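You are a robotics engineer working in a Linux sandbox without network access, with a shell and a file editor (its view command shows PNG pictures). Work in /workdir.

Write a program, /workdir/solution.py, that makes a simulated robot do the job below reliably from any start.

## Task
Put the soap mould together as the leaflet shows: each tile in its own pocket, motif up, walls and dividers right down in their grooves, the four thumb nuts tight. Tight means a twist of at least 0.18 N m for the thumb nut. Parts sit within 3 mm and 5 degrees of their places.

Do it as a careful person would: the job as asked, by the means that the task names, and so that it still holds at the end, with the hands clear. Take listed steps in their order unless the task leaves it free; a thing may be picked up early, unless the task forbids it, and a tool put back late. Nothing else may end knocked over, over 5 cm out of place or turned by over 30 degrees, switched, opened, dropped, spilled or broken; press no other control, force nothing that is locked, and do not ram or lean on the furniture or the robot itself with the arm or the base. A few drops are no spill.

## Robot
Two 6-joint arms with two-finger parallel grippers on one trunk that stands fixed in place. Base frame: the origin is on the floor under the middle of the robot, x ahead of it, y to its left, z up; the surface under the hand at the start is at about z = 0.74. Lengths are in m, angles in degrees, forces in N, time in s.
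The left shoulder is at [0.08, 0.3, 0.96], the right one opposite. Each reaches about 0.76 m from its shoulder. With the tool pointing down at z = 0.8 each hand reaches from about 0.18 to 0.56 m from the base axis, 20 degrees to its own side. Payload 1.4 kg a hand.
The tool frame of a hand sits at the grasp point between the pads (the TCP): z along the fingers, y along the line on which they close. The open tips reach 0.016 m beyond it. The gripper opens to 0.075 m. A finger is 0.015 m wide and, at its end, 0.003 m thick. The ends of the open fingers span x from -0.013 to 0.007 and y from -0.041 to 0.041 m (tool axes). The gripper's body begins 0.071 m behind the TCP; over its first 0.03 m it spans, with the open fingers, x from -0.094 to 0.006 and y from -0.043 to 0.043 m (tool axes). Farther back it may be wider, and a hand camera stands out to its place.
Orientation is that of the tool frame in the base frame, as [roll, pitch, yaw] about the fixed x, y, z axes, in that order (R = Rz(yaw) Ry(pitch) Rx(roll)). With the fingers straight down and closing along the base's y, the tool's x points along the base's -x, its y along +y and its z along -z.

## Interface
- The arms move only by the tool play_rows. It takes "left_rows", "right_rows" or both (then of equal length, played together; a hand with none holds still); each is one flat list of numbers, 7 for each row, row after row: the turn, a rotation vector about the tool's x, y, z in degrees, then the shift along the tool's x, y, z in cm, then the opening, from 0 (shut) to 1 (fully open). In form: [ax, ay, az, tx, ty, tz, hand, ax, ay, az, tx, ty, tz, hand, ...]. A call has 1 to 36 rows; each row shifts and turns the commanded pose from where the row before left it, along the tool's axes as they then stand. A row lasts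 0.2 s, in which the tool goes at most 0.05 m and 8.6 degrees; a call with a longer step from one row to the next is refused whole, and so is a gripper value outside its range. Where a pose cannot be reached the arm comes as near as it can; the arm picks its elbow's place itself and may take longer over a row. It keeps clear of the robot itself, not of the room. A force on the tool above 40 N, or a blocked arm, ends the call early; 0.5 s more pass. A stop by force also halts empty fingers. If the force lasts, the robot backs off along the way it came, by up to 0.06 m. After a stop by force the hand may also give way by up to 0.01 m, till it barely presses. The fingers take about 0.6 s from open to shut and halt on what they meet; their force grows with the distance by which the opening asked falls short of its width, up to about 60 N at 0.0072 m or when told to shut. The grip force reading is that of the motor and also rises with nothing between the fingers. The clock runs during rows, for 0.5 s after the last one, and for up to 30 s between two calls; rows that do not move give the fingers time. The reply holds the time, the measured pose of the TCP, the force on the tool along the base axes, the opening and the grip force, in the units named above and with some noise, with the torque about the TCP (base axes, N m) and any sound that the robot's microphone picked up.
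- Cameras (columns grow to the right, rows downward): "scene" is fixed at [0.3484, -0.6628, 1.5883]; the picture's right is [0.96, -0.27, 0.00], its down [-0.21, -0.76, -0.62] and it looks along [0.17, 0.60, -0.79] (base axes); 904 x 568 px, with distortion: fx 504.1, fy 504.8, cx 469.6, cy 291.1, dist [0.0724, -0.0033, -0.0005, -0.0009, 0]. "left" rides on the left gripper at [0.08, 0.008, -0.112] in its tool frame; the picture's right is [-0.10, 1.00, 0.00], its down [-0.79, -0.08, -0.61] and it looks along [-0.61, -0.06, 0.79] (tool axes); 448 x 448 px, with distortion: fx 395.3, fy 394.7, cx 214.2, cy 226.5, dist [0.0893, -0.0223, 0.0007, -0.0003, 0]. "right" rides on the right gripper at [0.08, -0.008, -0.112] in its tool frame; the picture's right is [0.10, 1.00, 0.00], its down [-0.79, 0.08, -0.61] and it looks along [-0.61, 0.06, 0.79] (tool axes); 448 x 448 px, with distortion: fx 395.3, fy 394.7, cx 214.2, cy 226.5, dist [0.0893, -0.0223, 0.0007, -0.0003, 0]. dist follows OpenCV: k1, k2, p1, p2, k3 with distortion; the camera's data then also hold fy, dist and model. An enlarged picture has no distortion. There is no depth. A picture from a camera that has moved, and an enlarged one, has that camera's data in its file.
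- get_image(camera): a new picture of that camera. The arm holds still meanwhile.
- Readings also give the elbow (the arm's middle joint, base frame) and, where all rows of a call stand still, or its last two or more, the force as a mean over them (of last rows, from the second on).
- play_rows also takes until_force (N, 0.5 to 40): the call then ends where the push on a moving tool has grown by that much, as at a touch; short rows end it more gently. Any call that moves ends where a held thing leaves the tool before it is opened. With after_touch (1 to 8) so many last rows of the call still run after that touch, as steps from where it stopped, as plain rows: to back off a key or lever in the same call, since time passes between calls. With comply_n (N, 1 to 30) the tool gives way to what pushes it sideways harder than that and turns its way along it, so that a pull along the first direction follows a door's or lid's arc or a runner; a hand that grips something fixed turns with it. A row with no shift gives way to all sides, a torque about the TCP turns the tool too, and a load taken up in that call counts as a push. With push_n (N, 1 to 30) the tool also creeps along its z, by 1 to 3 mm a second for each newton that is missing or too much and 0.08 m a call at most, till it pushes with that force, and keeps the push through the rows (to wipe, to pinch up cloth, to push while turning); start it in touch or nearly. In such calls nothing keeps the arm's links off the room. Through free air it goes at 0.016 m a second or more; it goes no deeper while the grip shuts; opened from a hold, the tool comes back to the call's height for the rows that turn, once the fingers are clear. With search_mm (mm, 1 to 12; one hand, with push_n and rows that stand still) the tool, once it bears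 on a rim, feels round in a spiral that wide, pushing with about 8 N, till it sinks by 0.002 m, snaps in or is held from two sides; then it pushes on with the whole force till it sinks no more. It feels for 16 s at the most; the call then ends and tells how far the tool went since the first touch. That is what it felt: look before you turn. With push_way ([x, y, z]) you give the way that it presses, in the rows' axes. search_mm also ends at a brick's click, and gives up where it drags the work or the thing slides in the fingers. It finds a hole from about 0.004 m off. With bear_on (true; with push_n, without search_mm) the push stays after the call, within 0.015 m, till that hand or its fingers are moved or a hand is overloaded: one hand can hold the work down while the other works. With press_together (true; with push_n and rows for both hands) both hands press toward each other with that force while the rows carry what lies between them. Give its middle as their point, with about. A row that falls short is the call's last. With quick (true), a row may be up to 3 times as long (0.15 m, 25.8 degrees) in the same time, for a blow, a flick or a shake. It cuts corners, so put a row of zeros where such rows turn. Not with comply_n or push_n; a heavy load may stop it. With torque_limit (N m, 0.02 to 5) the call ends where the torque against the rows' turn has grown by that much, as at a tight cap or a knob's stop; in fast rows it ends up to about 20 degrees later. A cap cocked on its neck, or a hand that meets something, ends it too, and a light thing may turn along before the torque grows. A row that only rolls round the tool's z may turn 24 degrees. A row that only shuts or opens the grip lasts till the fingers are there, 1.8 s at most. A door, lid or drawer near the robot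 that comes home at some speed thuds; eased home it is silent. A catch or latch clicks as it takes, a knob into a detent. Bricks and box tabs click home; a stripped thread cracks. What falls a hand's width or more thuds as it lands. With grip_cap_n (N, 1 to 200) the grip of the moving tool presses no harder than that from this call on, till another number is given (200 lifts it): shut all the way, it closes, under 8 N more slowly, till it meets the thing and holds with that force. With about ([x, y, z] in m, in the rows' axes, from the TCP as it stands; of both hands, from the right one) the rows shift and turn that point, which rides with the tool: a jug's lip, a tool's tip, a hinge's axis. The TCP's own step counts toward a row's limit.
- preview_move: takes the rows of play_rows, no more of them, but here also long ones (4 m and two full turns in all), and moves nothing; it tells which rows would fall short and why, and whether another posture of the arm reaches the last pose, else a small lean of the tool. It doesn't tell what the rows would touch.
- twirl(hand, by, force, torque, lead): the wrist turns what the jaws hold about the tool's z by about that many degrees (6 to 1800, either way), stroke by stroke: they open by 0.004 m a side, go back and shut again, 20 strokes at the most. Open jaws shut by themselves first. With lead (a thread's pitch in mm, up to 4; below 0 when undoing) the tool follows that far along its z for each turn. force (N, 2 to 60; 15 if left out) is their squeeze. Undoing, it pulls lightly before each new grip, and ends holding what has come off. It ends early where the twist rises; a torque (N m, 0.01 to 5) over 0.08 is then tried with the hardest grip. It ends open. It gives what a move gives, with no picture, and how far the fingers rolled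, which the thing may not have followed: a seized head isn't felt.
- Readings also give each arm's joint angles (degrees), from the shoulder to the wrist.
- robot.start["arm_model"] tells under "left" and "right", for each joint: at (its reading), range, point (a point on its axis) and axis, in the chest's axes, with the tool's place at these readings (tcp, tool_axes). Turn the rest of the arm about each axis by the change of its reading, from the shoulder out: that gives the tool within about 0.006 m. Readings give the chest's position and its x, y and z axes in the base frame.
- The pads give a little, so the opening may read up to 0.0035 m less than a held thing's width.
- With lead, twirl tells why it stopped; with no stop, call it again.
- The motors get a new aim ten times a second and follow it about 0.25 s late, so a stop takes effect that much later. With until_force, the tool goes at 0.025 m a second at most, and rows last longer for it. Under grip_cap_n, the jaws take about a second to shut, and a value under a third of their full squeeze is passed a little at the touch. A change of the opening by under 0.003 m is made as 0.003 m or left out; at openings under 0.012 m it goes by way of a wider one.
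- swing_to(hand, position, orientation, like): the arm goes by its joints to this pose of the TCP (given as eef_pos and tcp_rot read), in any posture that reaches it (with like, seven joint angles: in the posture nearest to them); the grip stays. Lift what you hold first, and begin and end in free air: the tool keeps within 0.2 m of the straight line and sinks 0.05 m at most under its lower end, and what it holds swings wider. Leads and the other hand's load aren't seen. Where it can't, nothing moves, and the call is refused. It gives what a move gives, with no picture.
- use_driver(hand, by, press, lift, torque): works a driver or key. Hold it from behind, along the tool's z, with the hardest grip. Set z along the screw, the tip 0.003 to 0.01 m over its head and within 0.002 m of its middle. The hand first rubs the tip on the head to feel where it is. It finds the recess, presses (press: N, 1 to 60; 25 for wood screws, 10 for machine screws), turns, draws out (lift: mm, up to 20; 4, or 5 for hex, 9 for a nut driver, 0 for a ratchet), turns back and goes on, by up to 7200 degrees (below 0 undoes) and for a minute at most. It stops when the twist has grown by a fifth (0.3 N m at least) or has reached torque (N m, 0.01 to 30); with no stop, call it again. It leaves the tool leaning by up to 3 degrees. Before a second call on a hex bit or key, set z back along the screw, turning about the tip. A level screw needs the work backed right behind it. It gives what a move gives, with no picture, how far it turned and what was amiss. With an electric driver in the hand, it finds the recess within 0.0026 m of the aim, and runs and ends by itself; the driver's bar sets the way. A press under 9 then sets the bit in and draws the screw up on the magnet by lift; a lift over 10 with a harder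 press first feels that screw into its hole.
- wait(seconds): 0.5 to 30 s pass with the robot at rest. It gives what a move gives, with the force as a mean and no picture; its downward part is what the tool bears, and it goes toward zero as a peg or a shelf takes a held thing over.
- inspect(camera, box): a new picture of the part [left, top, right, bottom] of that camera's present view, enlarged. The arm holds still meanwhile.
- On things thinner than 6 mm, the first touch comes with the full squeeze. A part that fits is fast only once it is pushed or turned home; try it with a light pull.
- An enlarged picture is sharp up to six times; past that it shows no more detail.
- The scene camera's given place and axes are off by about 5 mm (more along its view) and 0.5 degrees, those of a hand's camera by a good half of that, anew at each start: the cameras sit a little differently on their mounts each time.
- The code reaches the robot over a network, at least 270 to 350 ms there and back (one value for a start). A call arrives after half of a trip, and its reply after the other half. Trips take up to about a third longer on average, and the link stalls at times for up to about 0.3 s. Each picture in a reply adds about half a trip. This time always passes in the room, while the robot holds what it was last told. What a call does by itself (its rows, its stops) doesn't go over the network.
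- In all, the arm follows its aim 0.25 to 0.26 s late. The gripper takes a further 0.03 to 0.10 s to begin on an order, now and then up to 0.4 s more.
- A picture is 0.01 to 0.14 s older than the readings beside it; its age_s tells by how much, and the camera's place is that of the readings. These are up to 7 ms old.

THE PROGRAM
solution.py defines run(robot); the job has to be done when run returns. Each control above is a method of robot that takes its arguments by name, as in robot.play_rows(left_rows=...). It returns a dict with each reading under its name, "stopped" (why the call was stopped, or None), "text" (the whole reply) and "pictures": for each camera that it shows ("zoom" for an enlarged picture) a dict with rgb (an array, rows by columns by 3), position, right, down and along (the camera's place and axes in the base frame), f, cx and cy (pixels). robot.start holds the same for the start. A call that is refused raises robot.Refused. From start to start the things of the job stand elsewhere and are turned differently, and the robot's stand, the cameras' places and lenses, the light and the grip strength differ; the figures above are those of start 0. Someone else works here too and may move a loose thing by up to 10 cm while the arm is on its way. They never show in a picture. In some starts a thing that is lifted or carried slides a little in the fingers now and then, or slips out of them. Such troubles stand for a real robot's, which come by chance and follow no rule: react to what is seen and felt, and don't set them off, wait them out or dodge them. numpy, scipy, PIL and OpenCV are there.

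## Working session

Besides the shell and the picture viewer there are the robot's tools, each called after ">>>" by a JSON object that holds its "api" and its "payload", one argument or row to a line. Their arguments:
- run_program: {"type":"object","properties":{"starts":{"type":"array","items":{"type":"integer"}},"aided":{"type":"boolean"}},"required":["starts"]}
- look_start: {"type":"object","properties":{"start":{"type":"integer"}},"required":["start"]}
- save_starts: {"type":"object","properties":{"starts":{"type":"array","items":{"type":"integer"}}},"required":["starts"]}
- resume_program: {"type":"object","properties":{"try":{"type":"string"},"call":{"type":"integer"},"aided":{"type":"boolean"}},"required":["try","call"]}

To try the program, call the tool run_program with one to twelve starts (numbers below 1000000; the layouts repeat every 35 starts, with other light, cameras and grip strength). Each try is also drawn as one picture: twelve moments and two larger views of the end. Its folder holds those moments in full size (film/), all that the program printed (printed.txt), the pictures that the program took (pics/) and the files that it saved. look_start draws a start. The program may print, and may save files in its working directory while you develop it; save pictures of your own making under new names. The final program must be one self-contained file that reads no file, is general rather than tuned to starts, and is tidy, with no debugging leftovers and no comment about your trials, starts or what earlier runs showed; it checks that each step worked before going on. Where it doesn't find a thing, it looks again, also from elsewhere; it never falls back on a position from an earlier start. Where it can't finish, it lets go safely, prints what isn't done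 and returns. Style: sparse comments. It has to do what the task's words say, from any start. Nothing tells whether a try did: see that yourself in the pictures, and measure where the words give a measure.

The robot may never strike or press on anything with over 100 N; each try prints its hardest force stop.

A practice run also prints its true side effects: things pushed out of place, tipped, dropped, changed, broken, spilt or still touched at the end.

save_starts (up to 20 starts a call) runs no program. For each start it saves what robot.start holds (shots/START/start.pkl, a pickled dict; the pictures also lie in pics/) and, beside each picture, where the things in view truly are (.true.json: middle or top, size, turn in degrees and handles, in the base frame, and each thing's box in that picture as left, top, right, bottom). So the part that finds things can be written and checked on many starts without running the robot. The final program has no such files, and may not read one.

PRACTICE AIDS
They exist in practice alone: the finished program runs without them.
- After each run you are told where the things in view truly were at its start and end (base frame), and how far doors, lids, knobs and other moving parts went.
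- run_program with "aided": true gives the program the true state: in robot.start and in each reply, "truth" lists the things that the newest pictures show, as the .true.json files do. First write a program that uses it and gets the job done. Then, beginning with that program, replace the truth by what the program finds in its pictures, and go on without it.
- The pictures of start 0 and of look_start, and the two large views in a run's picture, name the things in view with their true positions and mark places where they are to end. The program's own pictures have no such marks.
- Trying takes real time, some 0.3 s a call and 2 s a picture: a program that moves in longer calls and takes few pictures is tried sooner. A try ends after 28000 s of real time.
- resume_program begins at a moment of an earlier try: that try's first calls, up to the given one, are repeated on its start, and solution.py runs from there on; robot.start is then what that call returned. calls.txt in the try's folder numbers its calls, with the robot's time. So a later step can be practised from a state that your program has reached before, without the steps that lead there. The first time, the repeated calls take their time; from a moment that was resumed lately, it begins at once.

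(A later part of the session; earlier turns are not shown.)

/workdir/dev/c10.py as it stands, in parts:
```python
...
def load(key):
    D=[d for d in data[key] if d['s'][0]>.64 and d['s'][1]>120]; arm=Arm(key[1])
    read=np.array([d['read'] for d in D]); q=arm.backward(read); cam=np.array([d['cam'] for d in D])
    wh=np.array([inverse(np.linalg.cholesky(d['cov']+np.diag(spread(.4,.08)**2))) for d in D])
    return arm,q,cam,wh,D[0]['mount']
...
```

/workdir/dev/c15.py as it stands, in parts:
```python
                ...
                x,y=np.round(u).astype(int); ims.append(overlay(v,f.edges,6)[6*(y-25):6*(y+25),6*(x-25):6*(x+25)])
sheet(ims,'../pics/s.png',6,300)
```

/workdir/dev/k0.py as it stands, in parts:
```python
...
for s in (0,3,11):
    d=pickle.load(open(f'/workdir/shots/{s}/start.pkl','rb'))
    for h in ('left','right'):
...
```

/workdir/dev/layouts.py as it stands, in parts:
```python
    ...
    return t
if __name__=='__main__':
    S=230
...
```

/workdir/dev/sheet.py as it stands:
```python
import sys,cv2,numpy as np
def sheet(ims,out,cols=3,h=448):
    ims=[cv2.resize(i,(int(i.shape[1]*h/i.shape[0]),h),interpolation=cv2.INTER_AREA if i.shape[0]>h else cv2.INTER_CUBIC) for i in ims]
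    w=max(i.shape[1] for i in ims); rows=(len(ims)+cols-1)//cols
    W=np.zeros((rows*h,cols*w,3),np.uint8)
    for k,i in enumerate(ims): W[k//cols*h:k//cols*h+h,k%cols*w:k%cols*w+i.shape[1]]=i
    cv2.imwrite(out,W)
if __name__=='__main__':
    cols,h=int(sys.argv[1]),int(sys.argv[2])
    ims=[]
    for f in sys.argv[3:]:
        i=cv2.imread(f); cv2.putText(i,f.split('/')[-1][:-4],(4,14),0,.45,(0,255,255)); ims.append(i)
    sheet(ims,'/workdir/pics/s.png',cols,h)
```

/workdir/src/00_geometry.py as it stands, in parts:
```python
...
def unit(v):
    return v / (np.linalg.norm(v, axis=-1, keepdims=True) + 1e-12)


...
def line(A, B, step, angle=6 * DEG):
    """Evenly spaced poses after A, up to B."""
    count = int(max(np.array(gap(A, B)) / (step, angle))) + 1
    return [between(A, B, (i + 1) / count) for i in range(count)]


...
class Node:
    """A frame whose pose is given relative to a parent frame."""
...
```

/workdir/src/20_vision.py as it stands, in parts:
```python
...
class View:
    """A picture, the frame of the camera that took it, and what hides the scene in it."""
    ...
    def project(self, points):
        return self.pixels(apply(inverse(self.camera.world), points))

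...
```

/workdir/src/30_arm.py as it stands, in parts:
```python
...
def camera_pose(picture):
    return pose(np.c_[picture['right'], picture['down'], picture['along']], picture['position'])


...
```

>>> {"api": "run_program", "payload": {
  "starts": [7,24,30,14],
  "aided": true
}}

```text
start 7: the program ran to its end; ended at 202 s after 110 calls; force stops 0; side effects: none; picture: runs/014_start7/film.png
truly, at the start (base frame, m): mould base middle [0.427, -0.029, 0.786], turned 86.0 degrees; pink motif tile middle [0.367, -0.356, 0.747], turned -97.0 degrees; yellow motif tile middle [0.283, -0.449, 0.747], turned 12.0 degrees; teal motif tile middle [0.362, -0.235, 0.747], turned 142.0 degrees; purple motif tile middle [0.256, -0.26, 0.747], turned 57.0 degrees; orange motif tile middle [0.365, -0.543, 0.747], turned -110.0 degrees; blue motif tile middle [0.266, -0.356, 0.747], turned -93.0 degrees; long wall middle [0.248, 0.221, 0.765], turned -91.0 degrees; end wall middle [0.347, 0.213, 0.765], turned 96.0 degrees; cross divider middle [0.501, 0.212, 0.771], turned -93.0 degrees; clamp bar middle [0.45, -0.286, 0.745], turned -85.0 degrees; long wall middle [0.29, 0.22, 0.765], turned 92.0 degrees; end wall middle [0.404, 0.215, 0.765], turned -100.0 degrees; cross divider middle [0.541, 0.21, 0.771], turned -93.0 degrees; clamp bar middle [0.62, -0.4, 0.745], turned 5.0 degrees; long divider middle [0.461, 0.214, 0.771], turned -93.0 degrees
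truly, at the end (base frame, m): mould base middle [0.427, -0.029, 0.786], turned 86.0 degrees; pink motif tile middle [0.385, -0.083, 0.762], turned -94.0 degrees; yellow motif tile middle [0.388, -0.026, 0.762], turned 86.0 degrees; teal motif tile middle [0.391, 0.031, 0.762], turned 87.0 degrees; purple motif tile middle [0.256, -0.26, 0.747], turned 57.0 degrees; orange motif tile middle [0.464, -0.031, 0.762], turned -94.0 degrees; blue motif tile middle [0.266, -0.356, 0.747], turned -93.0 degrees; long wall middle [0.248, 0.221, 0.765], turned -91.0 degrees; end wall middle [0.347, 0.213, 0.765], turned 96.0 degrees; cross divider middle [0.501, 0.212, 0.771], turned -93.0 degrees; clamp bar middle [0.45, -0.286, 0.745], turned -85.0 degrees; long wall middle [0.29, 0.22, 0.765], turned 92.0 degrees; end wall middle [0.404, 0.215, 0.765], turned -100.0 degrees; cross divider middle [0.541, 0.21, 0.771], turned -93.0 degrees; clamp bar middle [0.62, -0.4, 0.745], turned 5.0 degrees; long divider middle [0.461, 0.214, 0.771], turned -93.0 degrees
left 6.0 [ 0.3  0.3  6.   0.2 -0.1 -0. ]
[62 88s] play_rows TEXT ['t: 133.4', "right joints allow a turn about the tool's z of: [80.0, -150.0]", 'the right tool went since the first touch: [0.0001, -0.0002, -0.0027]']
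[62 88s]   play right 3 pos [462.47 -29.44 780.7 ] off [-1.6  2.6 -4.9] [ 2.2 -2.3 -0.1] F [1.8, 1.5, 8.4] w 49.0
[62 88s]    insert orange stuck 1 left 1.9 [-0.8  3.7  2.   2.6 -2.3 -0.1]
[64 90s] checkpoint
[64 90s] PLAN pink cost 1.3 grasp [-0.6   0.   23.01] tilt 5 open 0.068 0.1s
[66 93s]  fit sight 0.83/244 pink 0.85/126 [ 0.2  0.   0.   0.   0.  -0.3]|teal 0.78/14 [ 0.2 -0.8  0.   0.   0.  -0.4]|blue 0.00/0 [ 0.  0.  0.  0.  0. -0.] [-0.5 -0.1 -0.1  0.1  0.2 -0. ]
[68 94s]  fit sight 0.83/249 pink 0.85/126 [-0.2 -0.3  0.   0.   0.  -0.1]|teal 0.80/17 [ 0.1  0.3  0.   0.   0.  -0.6]|blue 0.00/0 [ 0.  0.  0.  0.  0. -0.] [-0.1  0.3  0.3  0.   0.1 -0. ]
[74 100s]  fit sight_held 0.79/393 pink 0.77/106 [-0.  -0.1 -0.9 -0.  -0.2 -0. ]|base 0.81/201 [-0.3 -0.   0.   0.   0.  -0. ] [-0.1  0.1 -1.4 -0.2  0.3  0. ]
[77 103s]  fit sight_held 0.79/398 pink 0.79/105 [-0.3  0.1  0.3 -0.   0.2  0. ]|base 0.83/216 [1.6 1.1 0.  0.  0.  0.3] [-0.1 -0.2  0.8  0.1 -0.   0. ]
[82 108s]   play right 7 pos [384.5  -82.24 777.99] off [-0.07  0.43 -7.24] [ 0.2 -0.1  0. ] F [0.2, 0.4, 5.6] w 49.0
[82 108s]    insert pink stuck 0 left -1.3 [-0.1  0.5 -1.3  0.2 -0.1  0. ]
[84 110s] checkpoint
[84 110s] PLAN teal cost 0.4 grasp [ 0.6  -0.   23.01] tilt -5 open 0.068 0.0s
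[86 113s]  fit sight 0.85/221 teal 0.86/126 [-0.1  0.1  0.   0.   0.   0.1]|purple 0.94/17 [ 1.5  0.5  0.   0.   0.  -0.6]|bar 0.82/77 [-0.1  0.   0.   0.   0.  -0.2] [-0.2 -0.4 -1.1 -0.1  0.2 -0. ]
[92 120s]  fit sight_held 0.79/419 teal 0.83/104 [-0.8  0.1 -0.1 -0.  -1.2 -0. ]|base 0.73/209 [ 0.5 -1.5  0.   0.   0.   0.1] [ 0.1 -0.1 -1.1  0.4  0.9 -0. ]
[95 123s]  fit sight_held 0.79/363 teal 0.76/106 [ 0.9 -0.   0.3  0.   1.3 -0. ]|base 0.76/185 [0.5 1.  0.  0.  0.  0.3] [-0.1 -0.1  0.  -0.  -0.2  0. ]
[100 128s]   play right 7 pos [391.63  30.84 777.5 ] off [-0.25 -1.05 -5.04] [-0.2  0.3  0.2] F [-0.3, 0.1, 3.5] w 49.0
[100 128s]    insert teal stuck 0 left -0.2 [ 0.3  1.2 -0.2  0.2 -0.2  0.2]
[102 131s] checkpoint
[102 131s] PLAN purple cost 3.4 grasp [ 4.6  -0.   23.79] tilt -20 open 0.068 0.1s
[104 134s]  fit sight 0.45/178 purple 0.55/124 [0.1 0.3 0.  0.  0.  0.5]|blue 0.22/53 [-1.9 -0.8  0.   0.   0.  -0.1] [-0.3  0.4  0.1 -0.1 -0.1 -0. ]
[110 138s] TROUBLE the fingers missed the purple

start 24: the program ran to its end; ended at 83 s after 37 calls; force stops 0; side effects: none; picture: runs/014_start24/film.png
truly, at the start (base frame, m): mould base middle [0.411, 0.028, 0.786], turned -79.0 degrees; pink motif tile middle [0.367, -0.293, 0.747], turned -78.0 degrees; yellow motif tile middle [0.246, -0.431, 0.747], turned 57.0 degrees; teal motif tile middle [0.376, -0.21, 0.747], turned 103.0 degrees; purple motif tile middle [0.269, -0.195, 0.747], turned 116.0 degrees; orange motif tile middle [0.406, -0.485, 0.747], turned -80.0 degrees; blue motif tile middle [0.263, -0.307, 0.747], turned -101.0 degrees; long wall middle [0.23, 0.346, 0.765], turned -90.0 degrees; end wall middle [0.341, 0.325, 0.765], turned 79.0 degrees; cross divider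 middle [0.501, 0.289, 0.771], turned -118.0 degrees; clamp bar middle [0.503, -0.26, 0.745], turned -82.0 degrees; long wall middle [0.291, 0.318, 0.765], turned 92.0 degrees; end wall middle [0.389, 0.344, 0.765], turned -87.0 degrees; cross divider middle [0.537, 0.27, 0.771], turned -118.0 degrees; clamp bar middle [0.592, -0.073, 0.745], turned -97.0 degrees; long divider middle [0.466, 0.307, 0.771], turned -118.0 degrees
truly, at the end (base frame, m): mould base middle [0.411, 0.028, 0.786], turned -79.0 degrees; yellow motif tile middle [0.246, -0.431, 0.747], turned 57.0 degrees; teal motif tile middle [0.376, -0.21, 0.747], turned 103.0 degrees; purple motif tile middle [0.269, -0.195, 0.747], turned 116.0 degrees; blue motif tile middle [0.263, -0.307, 0.747], turned -101.0 degrees; long wall middle [0.23, 0.346, 0.765], turned -90.0 degrees; end wall middle [0.341, 0.325, 0.765], turned 79.0 degrees; cross divider middle [0.501, 0.289, 0.771], turned -118.0 degrees; clamp bar middle [0.503, -0.26, 0.745], turned -82.0 degrees; long wall middle [0.291, 0.318, 0.765], turned 92.0 degrees; end wall middle [0.389, 0.344, 0.765], turned -87.0 degrees; cross divider middle [0.537, 0.27, 0.771], turned -118.0 degrees; clamp bar middle [0.592, -0.073, 0.745], turned -97.0 degrees; long divider middle [0.466, 0.307, 0.771], turned -118.0 degrees; thumb nut middle [0.223, 0.134, 0.747], turned 148.0 degrees; thumb nut middle [0.235, 0.084, 0.747], turned -85.0 degrees
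[0 0s]  fit find_mount 0.80/191  [ 1.6 -0.6  1.4 -0.2  0.  -0.2]
[0 0s]  fit find_mount 0.91/185  [ 1.2  0.8 -2.   0.   0.1 -0.1]
[3 5s]  fit calibrate 0.90/327  [ 2.2  4.9 -1.4  1.4 -0.6  1.1]
[5 7s]  fit calibrate 0.92/364  [ 0.5 -1.2  0.1 -0.  -0.1  0.1]
[7 10s]  fit calibrate 0.79/450  [ 0.3  1.4  0.1 -0.1  0.   0.1]
[9 12s]  fit calibrate 0.80/443  [-0.1  1.3  2.3  0.1 -0.3 -0.5]
[11 15s]  fit calibrate 0.93/363  [ 0.4 -0.3  0.5  0.1  0.3  0.1]
[13 17s]  fit calibrate 0.83/488  [-0.1 -0.3 -0.1 -0.2  0.   0.2]
[16 23s]  fit calibrate 0.89/371  [ 8.7  1.5 -0.2 -0.6 -3.   2. ]
[18 27s]  fit calibrate 0.87/404  [-1.5 -1.2  0.7 -0.6  0.3  0. ]
[20 31s]  fit calibrate 0.81/365  [ 1.3  0.4  0.5 -0.2  0.  -0.1]
[22 33s]  fit calibrate 0.78/523  [-0.1  1.6  0.7  0.2 -0.   0.1]
[24 35s]  fit calibrate 0.92/363  [ 1.1  0.6  1.2 -0.1 -0.2  0.1]
[26 39s]  fit calibrate 0.91/478  [-0.4 -1.2 -0.5  0.2  0.2  0.4]
[27 40s] checkpoint
[27 40s] PLAN yellow cost 0.4 grasp [ 3.29 -0.   23.65] tilt -15 open 0.068 0.0s
[29 42s]  fit sight 0.86/124 yellow 0.86/124 [ 4.1 -0.5  0.   0.   0.  -0.2]|blue 0.00/0 [0. 0. 0. 0. 0. 0.] [-0.1 -0.1  1.2 -0.1 -0.   0. ]
[31 43s]  fit sight 0.58/122 yellow 0.58/122 [ 0.1  0.4  0.   0.   0.  -0.3]|blue 0.00/0 [0. 0. 0. 0. 0. 0.] [-0.1  0.2 -0.2  0.  -0.1 -0. ]
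[37 47s] TROUBLE the fingers missed the yellow

start 30: the program ran to its end; ended at 297 s after 165 calls; force stops 0; side effects: none; picture: runs/014_start30/film.png
truly, at the start (base frame, m): mould base middle [0.411, 0.027, 0.786], turned -92.0 degrees; pink motif tile middle [0.36, -0.271, 0.747], turned -110.0 degrees; yellow motif tile middle [0.237, -0.458, 0.747], turned -27.0 degrees; teal motif tile middle [0.397, -0.157, 0.747], turned -77.0 degrees; purple motif tile middle [0.244, -0.191, 0.747], turned -107.0 degrees; orange motif tile middle [0.354, -0.382, 0.747], turned 36.0 degrees; blue motif tile middle [0.254, -0.298, 0.747], turned 174.0 degrees; long wall middle [0.223, 0.301, 0.765], turned 80.0 degrees; end wall middle [0.345, 0.367, 0.765], turned 84.0 degrees; cross divider middle [0.555, 0.344, 0.771], turned -57.0 degrees; clamp bar middle [0.55, -0.319, 0.745], turned 72.0 degrees; long wall middle [0.294, 0.324, 0.765], turned 87.0 degrees; end wall middle [0.409, 0.284, 0.765], turned -70.0 degrees; cross divider middle [0.588, 0.366, 0.771], turned -57.0 degrees; clamp bar middle [0.598, -0.026, 0.745], turned 92.0 degrees; long divider middle [0.521, 0.322, 0.771], turned -57.0 degrees
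truly, at the end (base frame, m): mould base middle [0.411, 0.027, 0.786], turned -92.0 degrees; pink motif tile middle [0.451, 0.085, 0.765], turned -91.0 degrees; yellow motif tile middle [0.449, 0.026, 0.762], turned 88.0 degrees; teal motif tile middle [0.447, -0.031, 0.762], turned -92.0 degrees; purple motif tile middle [0.374, 0.086, 0.762], turned -92.0 degrees; orange motif tile middle [0.373, 0.029, 0.762], turned 88.0 degrees; blue motif tile middle [0.371, -0.029, 0.762], turned -92.0 degrees; long wall middle [0.223, 0.301, 0.765], turned 80.0 degrees; end wall middle [0.365, 0.371, 0.746], turned 88.0 degrees; cross divider middle [0.555, 0.344, 0.771], turned -57.0 degrees; clamp bar middle [0.55, -0.319, 0.745], turned 72.0 degrees; long wall middle [0.324, 0.312, 0.756], turned 88.0 degrees; end wall middle [0.43, 0.286, 0.746], turned -80.0 degrees; cross divider middle [0.588, 0.366, 0.771], turned -57.0 degrees; clamp bar middle [0.598, -0.026, 0.745], turned 92.0 degrees; long divider middle [0.521, 0.322, 0.771], turned -57.0 degrees
  0.   23.01] tilt 5 open 0.068 0.1s
[115 146s]  fit sight 0.81/167 purple 0.82/126 [-0.8 -0.6  0.   0.   0.  -0.3]|blue 0.80/41 [ 1.4 -1.2  0.   0.   0.  -0.5] [-0.3  0.4 -0.4 -0.  -0.2 -0. ]
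[117 147s]  fit sight 0.80/161 purple 0.80/125 [-0.3  0.2  0.   0.   0.   0.1]|blue 0.80/35 [-0.3 -0.1  0.   0.   0.   0.2] [-0.2 -0.2  0.  -0.  -0.1  0. ]
[123 155s]  fit sight_held 0.74/459 purple 0.82/99 [ 0.4 -0.3 -0.9  0.1 -0.7  0.2]|base 0.77/228 [0.5 1.6 0.  0.  0.  0.2] [ 0.2  0.1 -0.5  0.8  0.3 -0. ]
[126 158s]  fit sight_held 0.80/452 purple 0.85/98 [ 0.   0.1  0.1  0.2 -0.1 -0. ]|base 0.87/240 [ 0.2 -0.1  0.   0.   0.  -0.1] [ 0.   0.   0.5 -0.1 -0.   0. ]
[131 163s]   play right 7 pos [374.43  85.74 776.83] off [ 0.12  0.61 -6.41] [-0.1 -0.   0. ] F [1.0, 1.7, 6.2] w 48.9
[131 163s]    insert purple stuck 0 left -2.8 [ 0.1  0.4 -2.8 -0.1 -0.   0. ]
[133 164s] checkpoint
[133 165s] PLAN blue cost 0.9 grasp [-0.6   0.   23.01] tilt 5 open 0.068 0.1s
[135 168s]  fit sight 0.84/125 blue 0.84/125 [-0.8 -1.4  0.   0.   0.  -0.4] [-0.1  0.1 -0.5 -0.1  0.1  0. ]
[137 169s]  fit sight 0.83/125 blue 0.83/125 [ 0.1  0.   0.   0.   0.  -0. ] [ 0.1 -0.  -0.1 -0.1  0.1  0. ]
[144 178s]  fit sight_held 0.77/520 blue 0.77/101 [ 0.7  0.1  0.4 -0.1 -0.   0.3]|base 0.89/220 [-0.2 -0.9  0.   0.   0.  -0. ] [-0.1 -0.  -0.2 -0.   0.2  0. ]
[146 180s]  fit sight_held 0.82/528 blue 0.77/102 [-0.2 -0.1  0.2  0.   0.1  0. ]|base 0.88/251 [ 0.2  0.1  0.   0.   0.  -0. ] [ 0.1  0.   0.5  0.   0.1 -0. ]
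[151 186s]   play right 7 pos [370.42 -29.33 776.95] off [-0.38 -0.24 -8.29] [0.2 0.  0.1] F [0.5, 0.0, 3.4] w 49.2
[151 186s]    insert blue stuck 0 left -1.9 [-0.4 -0.3 -1.9  0.2  0.1  0. ]
[153 187s] checkpoint
[153 187s] PLAN long wall cost 2.3 grasp [ 4.6  -0.   45.79] tilt -20 open 0.036000000000000004 0.1s
[156 192s]  fit sight 0.89/402 long wall 0.98/110 [-2.   1.3  0.   0.   0.  -0.3]|end wall 0.77/125 [-1.5 -0.2  0.   0.   0.   0.2]|long wall 0.90/143 [-1.3  1.   0.   0.   0.  -0.3] [ 0.7  0.5 -1.7 -0.   0.3 -0. ]
[158 194s]  fit sight 0.87/396 long wall 0.97/104 [-0.1  0.3  0.   0.   0.  -0. ]|end wall 0.77/120 [ 0.5 -0.2  0.   0.   0.  -0.2]|long wall 0.88/151 [-0.6  0.1  0.   0.   0.  -0.1] [-0.   0.1 -0.8 -0.1  0.   0. ]
[165 202s] STOPPED play_rows stopped in row 5 (left hand): the held thing left the tool; the commanded pose is now the measured one
[165 202s] TROUBLE stopped in row 5 (left hand): the held thing left the tool; the commanded pose is now the measured one

start 14: the program ran to its end; ended at 84 s after 38 calls; force stops 0; side effects: sm tile yellow on the floor; picture: runs/014_start14/film.png
truly, at the start (base frame, m): mould base middle [0.458, 0.078, 0.786], turned -89.0 degrees; pink motif tile middle [0.408, -0.24, 0.747], turned -84.0 degrees; yellow motif tile middle [0.297, -0.434, 0.747], turned -59.0 degrees; teal motif tile middle [0.382, -0.116, 0.747], turned -64.0 degrees; purple motif tile middle [0.277, -0.156, 0.747], turned 96.0 degrees; orange motif tile middle [0.44, -0.405, 0.747], turned -18.0 degrees; blue motif tile middle [0.298, -0.235, 0.747], turned -93.0 degrees; long wall middle [0.275, 0.358, 0.765], turned -95.0 degrees; end wall middle [0.399, 0.366, 0.765], turned 86.0 degrees; cross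 divider middle [0.637, 0.338, 0.771], turned -58.0 degrees; clamp bar middle [0.5, -0.175, 0.745], turned -100.0 degrees; long wall middle [0.336, 0.378, 0.765], turned 85.0 degrees; end wall middle [0.455, 0.406, 0.765], turned -91.0 degrees; cross divider middle [0.671, 0.359, 0.771], turned -58.0 degrees; clamp bar middle [0.636, -0.164, 0.745], turned -104.0 degrees; long divider middle [0.603, 0.317, 0.771], turned -58.0 degrees
truly, at the end (base frame, m): mould base middle [0.458, 0.078, 0.786], turned -89.0 degrees; pink motif tile middle [0.408, -0.24, 0.747], turned -84.0 degrees; teal motif tile middle [0.382, -0.116, 0.747], turned -64.0 degrees; purple motif tile middle [0.277, -0.156, 0.747], turned 96.0 degrees; orange motif tile middle [0.44, -0.405, 0.747], turned -18.0 degrees; blue motif tile middle [0.298, -0.235, 0.747], turned -93.0 degrees; long wall middle [0.275, 0.358, 0.765], turned -95.0 degrees; cross divider middle [0.637, 0.338, 0.771], turned -58.0 degrees; clamp bar middle [0.5, -0.175, 0.745], turned -100.0 degrees; long wall middle [0.336, 0.378, 0.765], turned 85.0 degrees; cross divider middle [0.671, 0.359, 0.771], turned -58.0 degrees; clamp bar middle [0.636, -0.164, 0.745], turned -104.0 degrees; long divider middle [0.603, 0.317, 0.771], turned -58.0 degrees; thumb nut middle [0.281, 0.166, 0.747], turned 118.0 degrees; thumb nut middle [0.302, -0.012, 0.747], turned -155.0 degrees; thumb nut middle [0.275, -0.085, 0.747], turned -38.0 degrees
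[0 0s]  fit find_mount 0.86/184  [-1.3  0.2 -4.1  0.1 -0.  -0.2]
[0 0s]  fit find_mount 0.76/190  [-1.5 -2.9  0.2 -0.1  0.1 -0.1]
[3 5s]  fit calibrate 0.87/327  [ -2.  -11.2   3.5  -1.7  -1.6  -1.1]
[5 6s]  fit calibrate 0.91/350  [ 0.9 -1.2  0.7 -0.1 -0.1  0.1]
[7 9s]  fit calibrate 0.79/475  [-0.5  0.2  1.3 -0.4  0.1  0.3]
[9 11s]  fit calibrate 0.81/434  [ 2.5 -0.4 -0.1 -0.3 -0.2  0. ]
[11 14s]  fit calibrate 0.91/384  [-0.1  1.7 -0.7  0.2  0.2 -0.1]
[13 16s]  fit calibrate 0.78/489  [-0.7  0.2  1.6  0.1 -0.2 -0.1]
[16 22s]  fit calibrate 0.91/436  [12.4 12.9  0.1  1.  -5.8  1.9]
[18 26s]  fit calibrate 0.91/411  [-0.1 -1.   2.3  0.1 -0.6 -0.4]
[20 29s]  fit calibrate 0.82/386  [-1.   1.1 -0.7 -0.   0.   0.3]
[22 31s]  fit calibrate 0.86/366  [ 0.1  1.1 -1.4 -0.3 -0.3 -0.3]
[24 34s]  fit calibrate 0.84/388  [-1.2  0.6 -0.3  0.2  0.1  0. ]
[26 36s]  fit calibrate 0.95/351  [ 0.1  1.  -0.9 -0.1 -0.1  0.1]
[27 38s] checkpoint
[27 38s] PLAN yellow cost 2.7 grasp [-15.1    0.    23.67] tilt 30 open 0.068 0.0s
[29 41s]  fit sight 0.92/109 yellow 0.92/109 [-0.7 -2.1  0.   0.   0.   0.1] [-0.3  0.2 -0.3  0.   0.1 -0. ]
[31 42s]  fit sight 0.91/111 yellow 0.91/111 [-1.  -0.2  0.   0.   0.  -0.2] [-0.7  0.1 -0.  -0.  -0.2 -0. ]
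[38 48s] STOPPED play_rows stopped in row 4 (right hand): the held thing left the tool; the commanded pose is now the measured one
[38 48s] TROUBLE stopped in row 4 (right hand): the held thing left the tool; the commanded pose is now the measured one
```

```bash
cd /workdir && ls runs/014_start7/fits | tail -2; ls runs/014_start24/fits | tail -2; tail -8 runs/014_start24/calls.txt | cut -c1-420; python dev/sheet.py 4 448 runs/014_start7/fits/0104_sight.jpg runs/014_start24/fits/0029_sight.jpg runs/014_start24/fits/0031_sight.jpg runs/014_start14/fits/0031_sight.jpg
```

```text
0095_sight_held.jpg
0104_sight.jpg
0029_sight.jpg
0031_sight.jpg
30 75.0 s play_rows
31 75.3 s get_image
32 76.7 s play_rows
33 77.7 s play_rows
34 78.7 s play_rows
35 79.7 s play_rows
36 80.7 s play_rows
37 82.6 s play_rows
```

View /workdir/pics/s.png

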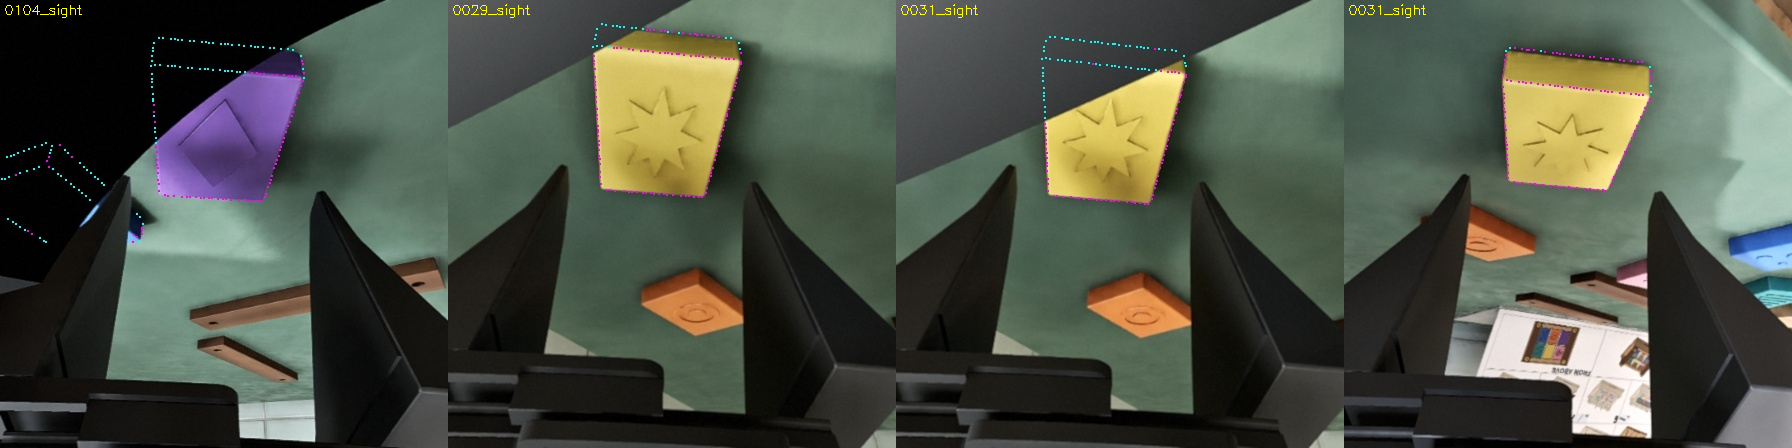

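```bash
cd /workdir && python dev/sheet.py 2 450 shots/24/pics/000_scene.png shots/19/pics/000_scene.png shots/7/pics/000_scene.png shots/12/pics/000_scene.png; for s in 24 19 7 12; do python -c "
import json;d=json.load(open('shots/$s/pics/000_scene.json'));print({k:d[k] for k in d if k in('position','along','f')})"; done
```

```text
{'position': [0.1862, 0.8045, 1.4346], 'along': [0.2302, -0.67, -0.7058], 'f': 683.8}
{'position': [0.0211, 0.8308, 1.2173], 'along': [0.498, -0.773, -0.3931], 'f': 671.7}
{'position': [0.0477, 0.1746, 2.227], 'along': [0.2123, -0.1548, -0.9649], 'f': 762.4}
{'position': [0.0706, 0.6732, 1.4442], 'along': [0.4522, -0.6296, -0.6318], 'f': 607.3}
```

View /workdir/pics/s.png

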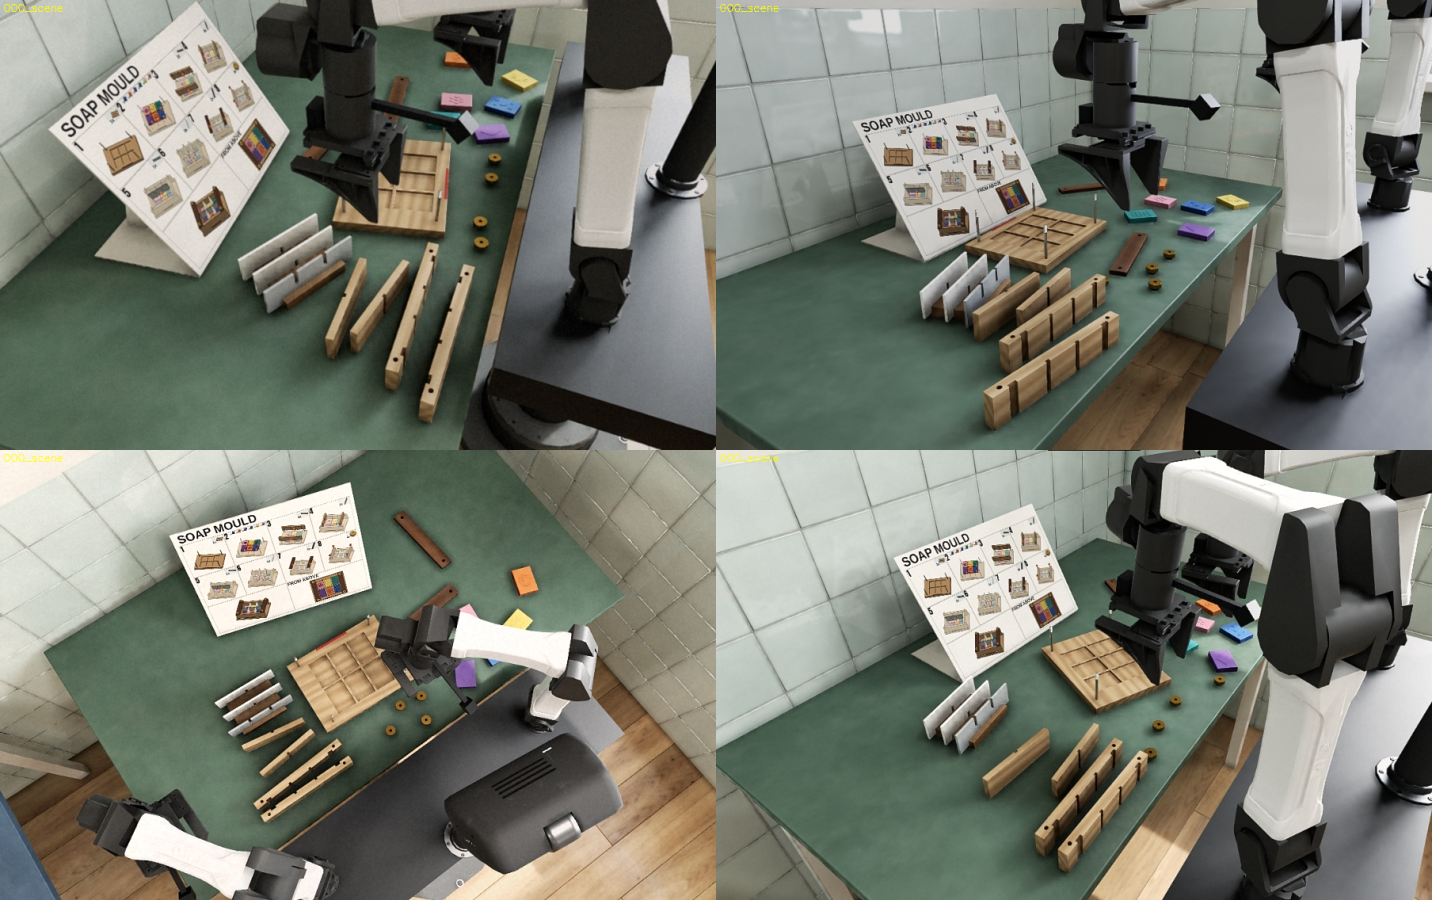

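```bash
cd /workdir/dev && cat > s0.py <<'EOF'
from core import *
from layouts import things as tt
def start(s): return pickle.load(open(f'/workdir/shots/{s}/start.pkl','rb'))
def ray(p,u):
    K=np.array([[p['f'],0,p['cx']],[0,p.get('fy',p['f']),p['cy']],[0,0,1]]); x=cv2.undistortPoints(np.array([[u]],float),K,np.array(p['dist']))[0,0]
    C=camera_pose(p); return C[:3,3],unit(C[:3,:3]@np.r_[x,1])
def rectify(v,z,x0=.1,x1=.9,y0=-.75,y1=.65,k=500):
    X,Y=np.meshgrid(x1-np.arange(int((x1-x0)*k))/k,y1-np.arange(int((y1-y0)*k))/k,indexing='ij')
    uv=v.project(np.stack([X,Y,0*X+z],-1)).astype(np.float32); return cv2.remap(v.rgb[...,::-1],uv[...,0],uv[...,1],cv2.INTER_LINEAR)
if __name__=='__main__':
    A=np.zeros((3,3));b=np.zeros(3)
    for s,u in ((24,(619,465)),(19,(593,511)),(0,(297,541))):
        o,d=ray(start(s)['pictures']['scene'],u); print([ (o+d*(z-o[2])/d[2]).round(3) for z in (.87,.893)])
    ims=[]
    for s in range(35):
        p=start(s)['pictures']['scene']; im=rectify(View(p,Node(camera_pose(p))),.745,.1,.6,-.35,.35,420)
        for x in (.2,.3,.4): cv2.line(im,(0,int((.6-x)*420)),(12,int((.6-x)*420)),(0,255,255)); cv2.line(im,(280,int((.6-x)*420)),(294,int((.6-x)*420)),(0,255,255))
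        cv2.putText(im,str(s),(4,14),0,.5,(0,255,255)); ims.append(im)
    sheet(ims,'../pics/s.png',6,210)
EOF
python s0.py
```

```text
[array([0.165, 0.439, 0.87 ]), array([0.166, 0.454, 0.893])]
[array([0.16 , 0.447, 0.87 ]), array([0.151, 0.472, 0.893])]
[array([ 0.178, -0.451,  0.87 ]), array([ 0.183, -0.458,  0.893])]
```

View /workdir/pics/s.png

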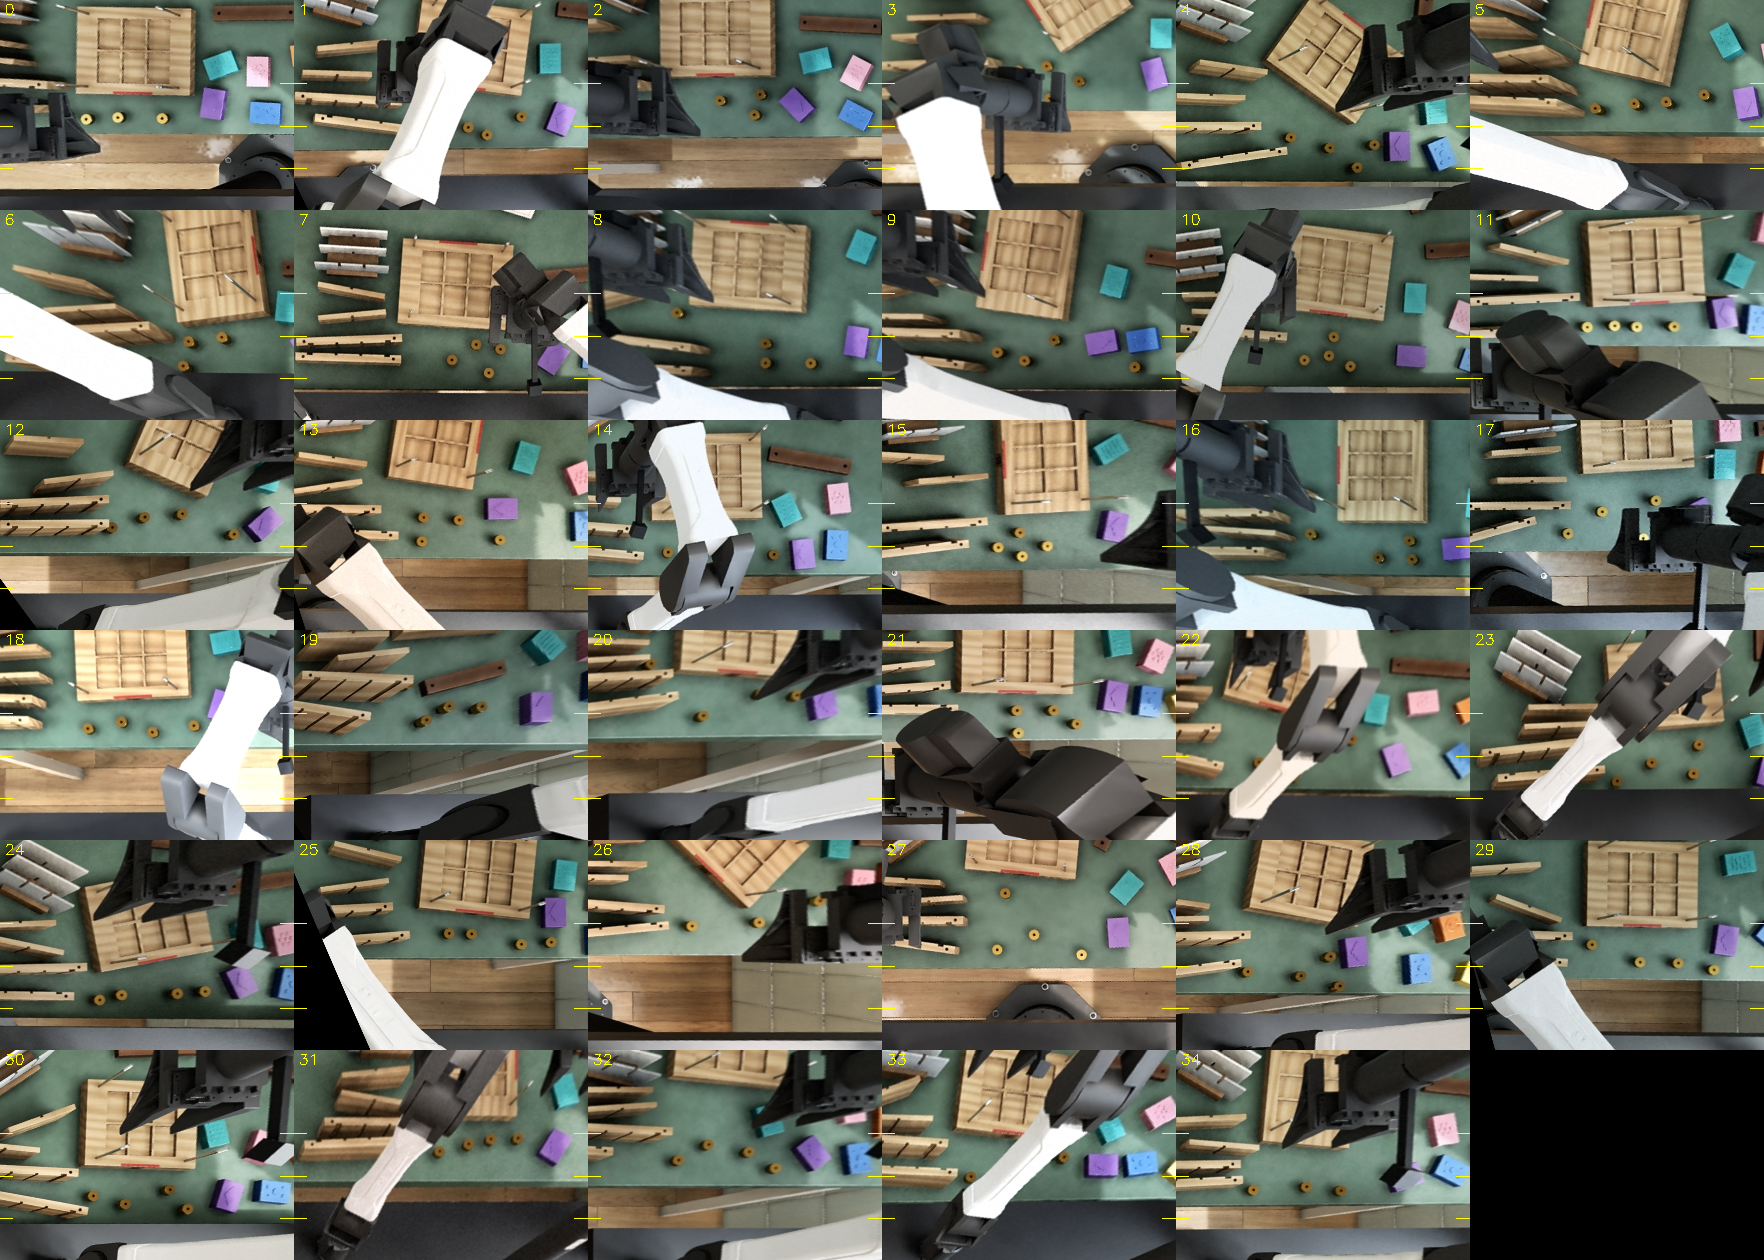

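```bash
cd /workdir && ls runs/014_start30/film runs/014_start14/film | head -40; tail -6 runs/014_start30/calls.txt; tail -5 runs/014_start14/calls.txt; grep -h "insert\|TEXT" runs/014_start30/printed.txt runs/014_start7/printed.txt | cut -c1-200; python dev/sheet.py 2 450 $(ls runs/014_start30/film/* | tail -3) $(ls runs/014_start14/film/* | tail -1)
```

```text
runs/014_start14/film:
00_0s.png
01_7s.png
02_15s.png
03_26s.png
04_38s.png
05_46s.png
06_51s.png
07_57s.png
08_67s.png
09_78s.png
10_83s.png
11_84s.png

runs/014_start30/film:
00_0s.png
01_21s.png
02_48s.png
03_69s.png
04_88s.png
05_107s.png
06_128s.png
07_153s.png
08_180s.png
09_222s.png
10_263s.png
11_297s.png
160 289.5 s play_rows
161 290.8 s play_rows
162 291.9 s play_rows
163 293.7 s play_rows
164 295.1 s play_rows
165 297.2 s play_rows
34 76.5 s play_rows
35 77.6 s play_rows
36 79.3 s play_rows
37 80.9 s play_rows
38 83.3 s play_rows
[46 60s]    insert yellow stuck 0 left -1.0 [-0.7 -0.4 -1.   0.1  0.2  0. ]
[67 82s]    insert orange stuck 0 left -1.8 [-0.5 -0.4 -1.8  0.   0.1 -0.1]
[87 101s]    insert pink stuck 0 left 2.0 [ 1.   1.7  2.   0.1 -0.   0.1]
[110 123s]    insert teal stuck 0 left 4.3 [-0.7 -0.5  4.3  0.1  0.1  0.1]
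[111 140s] play_rows TEXT ['t: 211.0', "right joints allow a turn about the tool's z of: [80.0, -160.0]", 'the right tool went since the first touch: [0.0003, 0.0001, -0.0024]']
[111 140s]    insert teal stuck 1 left 1.5 [ 0.3 -1.7  1.7  0.5 -3.3  0.1]
[131 163s]    insert purple stuck 0 left -2.8 [ 0.1  0.4 -2.8 -0.1 -0.   0. ]
[151 186s]    insert blue stuck 0 left -1.9 [-0.4 -0.3 -1.9  0.2  0.1  0. ]
[44 54s]    insert yellow stuck 0 left -1.7 [ 0.5  0.9 -1.7 -0.1 -0.3 -0.2]
[61 73s]    insert orange stuck 0 left 6.0 [ 0.3  0.3  6.   0.2 -0.1 -0. ]
[62 88s] play_rows TEXT ['t: 133.4', "right joints allow a turn about the tool's z of: [80.0, -150.0]", 'the right tool went since the first touch: [0.0001, -0.0002, -0.0027]']
[62 88s]    insert orange stuck 1 left 1.9 [-0.8  3.7  2.   2.6 -2.3 -0.1]
[82 108s]    insert pink stuck 0 left -1.3 [-0.1  0.5 -1.3  0.2 -0.1  0. ]
[100 128s]    insert teal stuck 0 left -0.2 [ 0.3  1.2 -0.2  0.2 -0.2  0.2]
```

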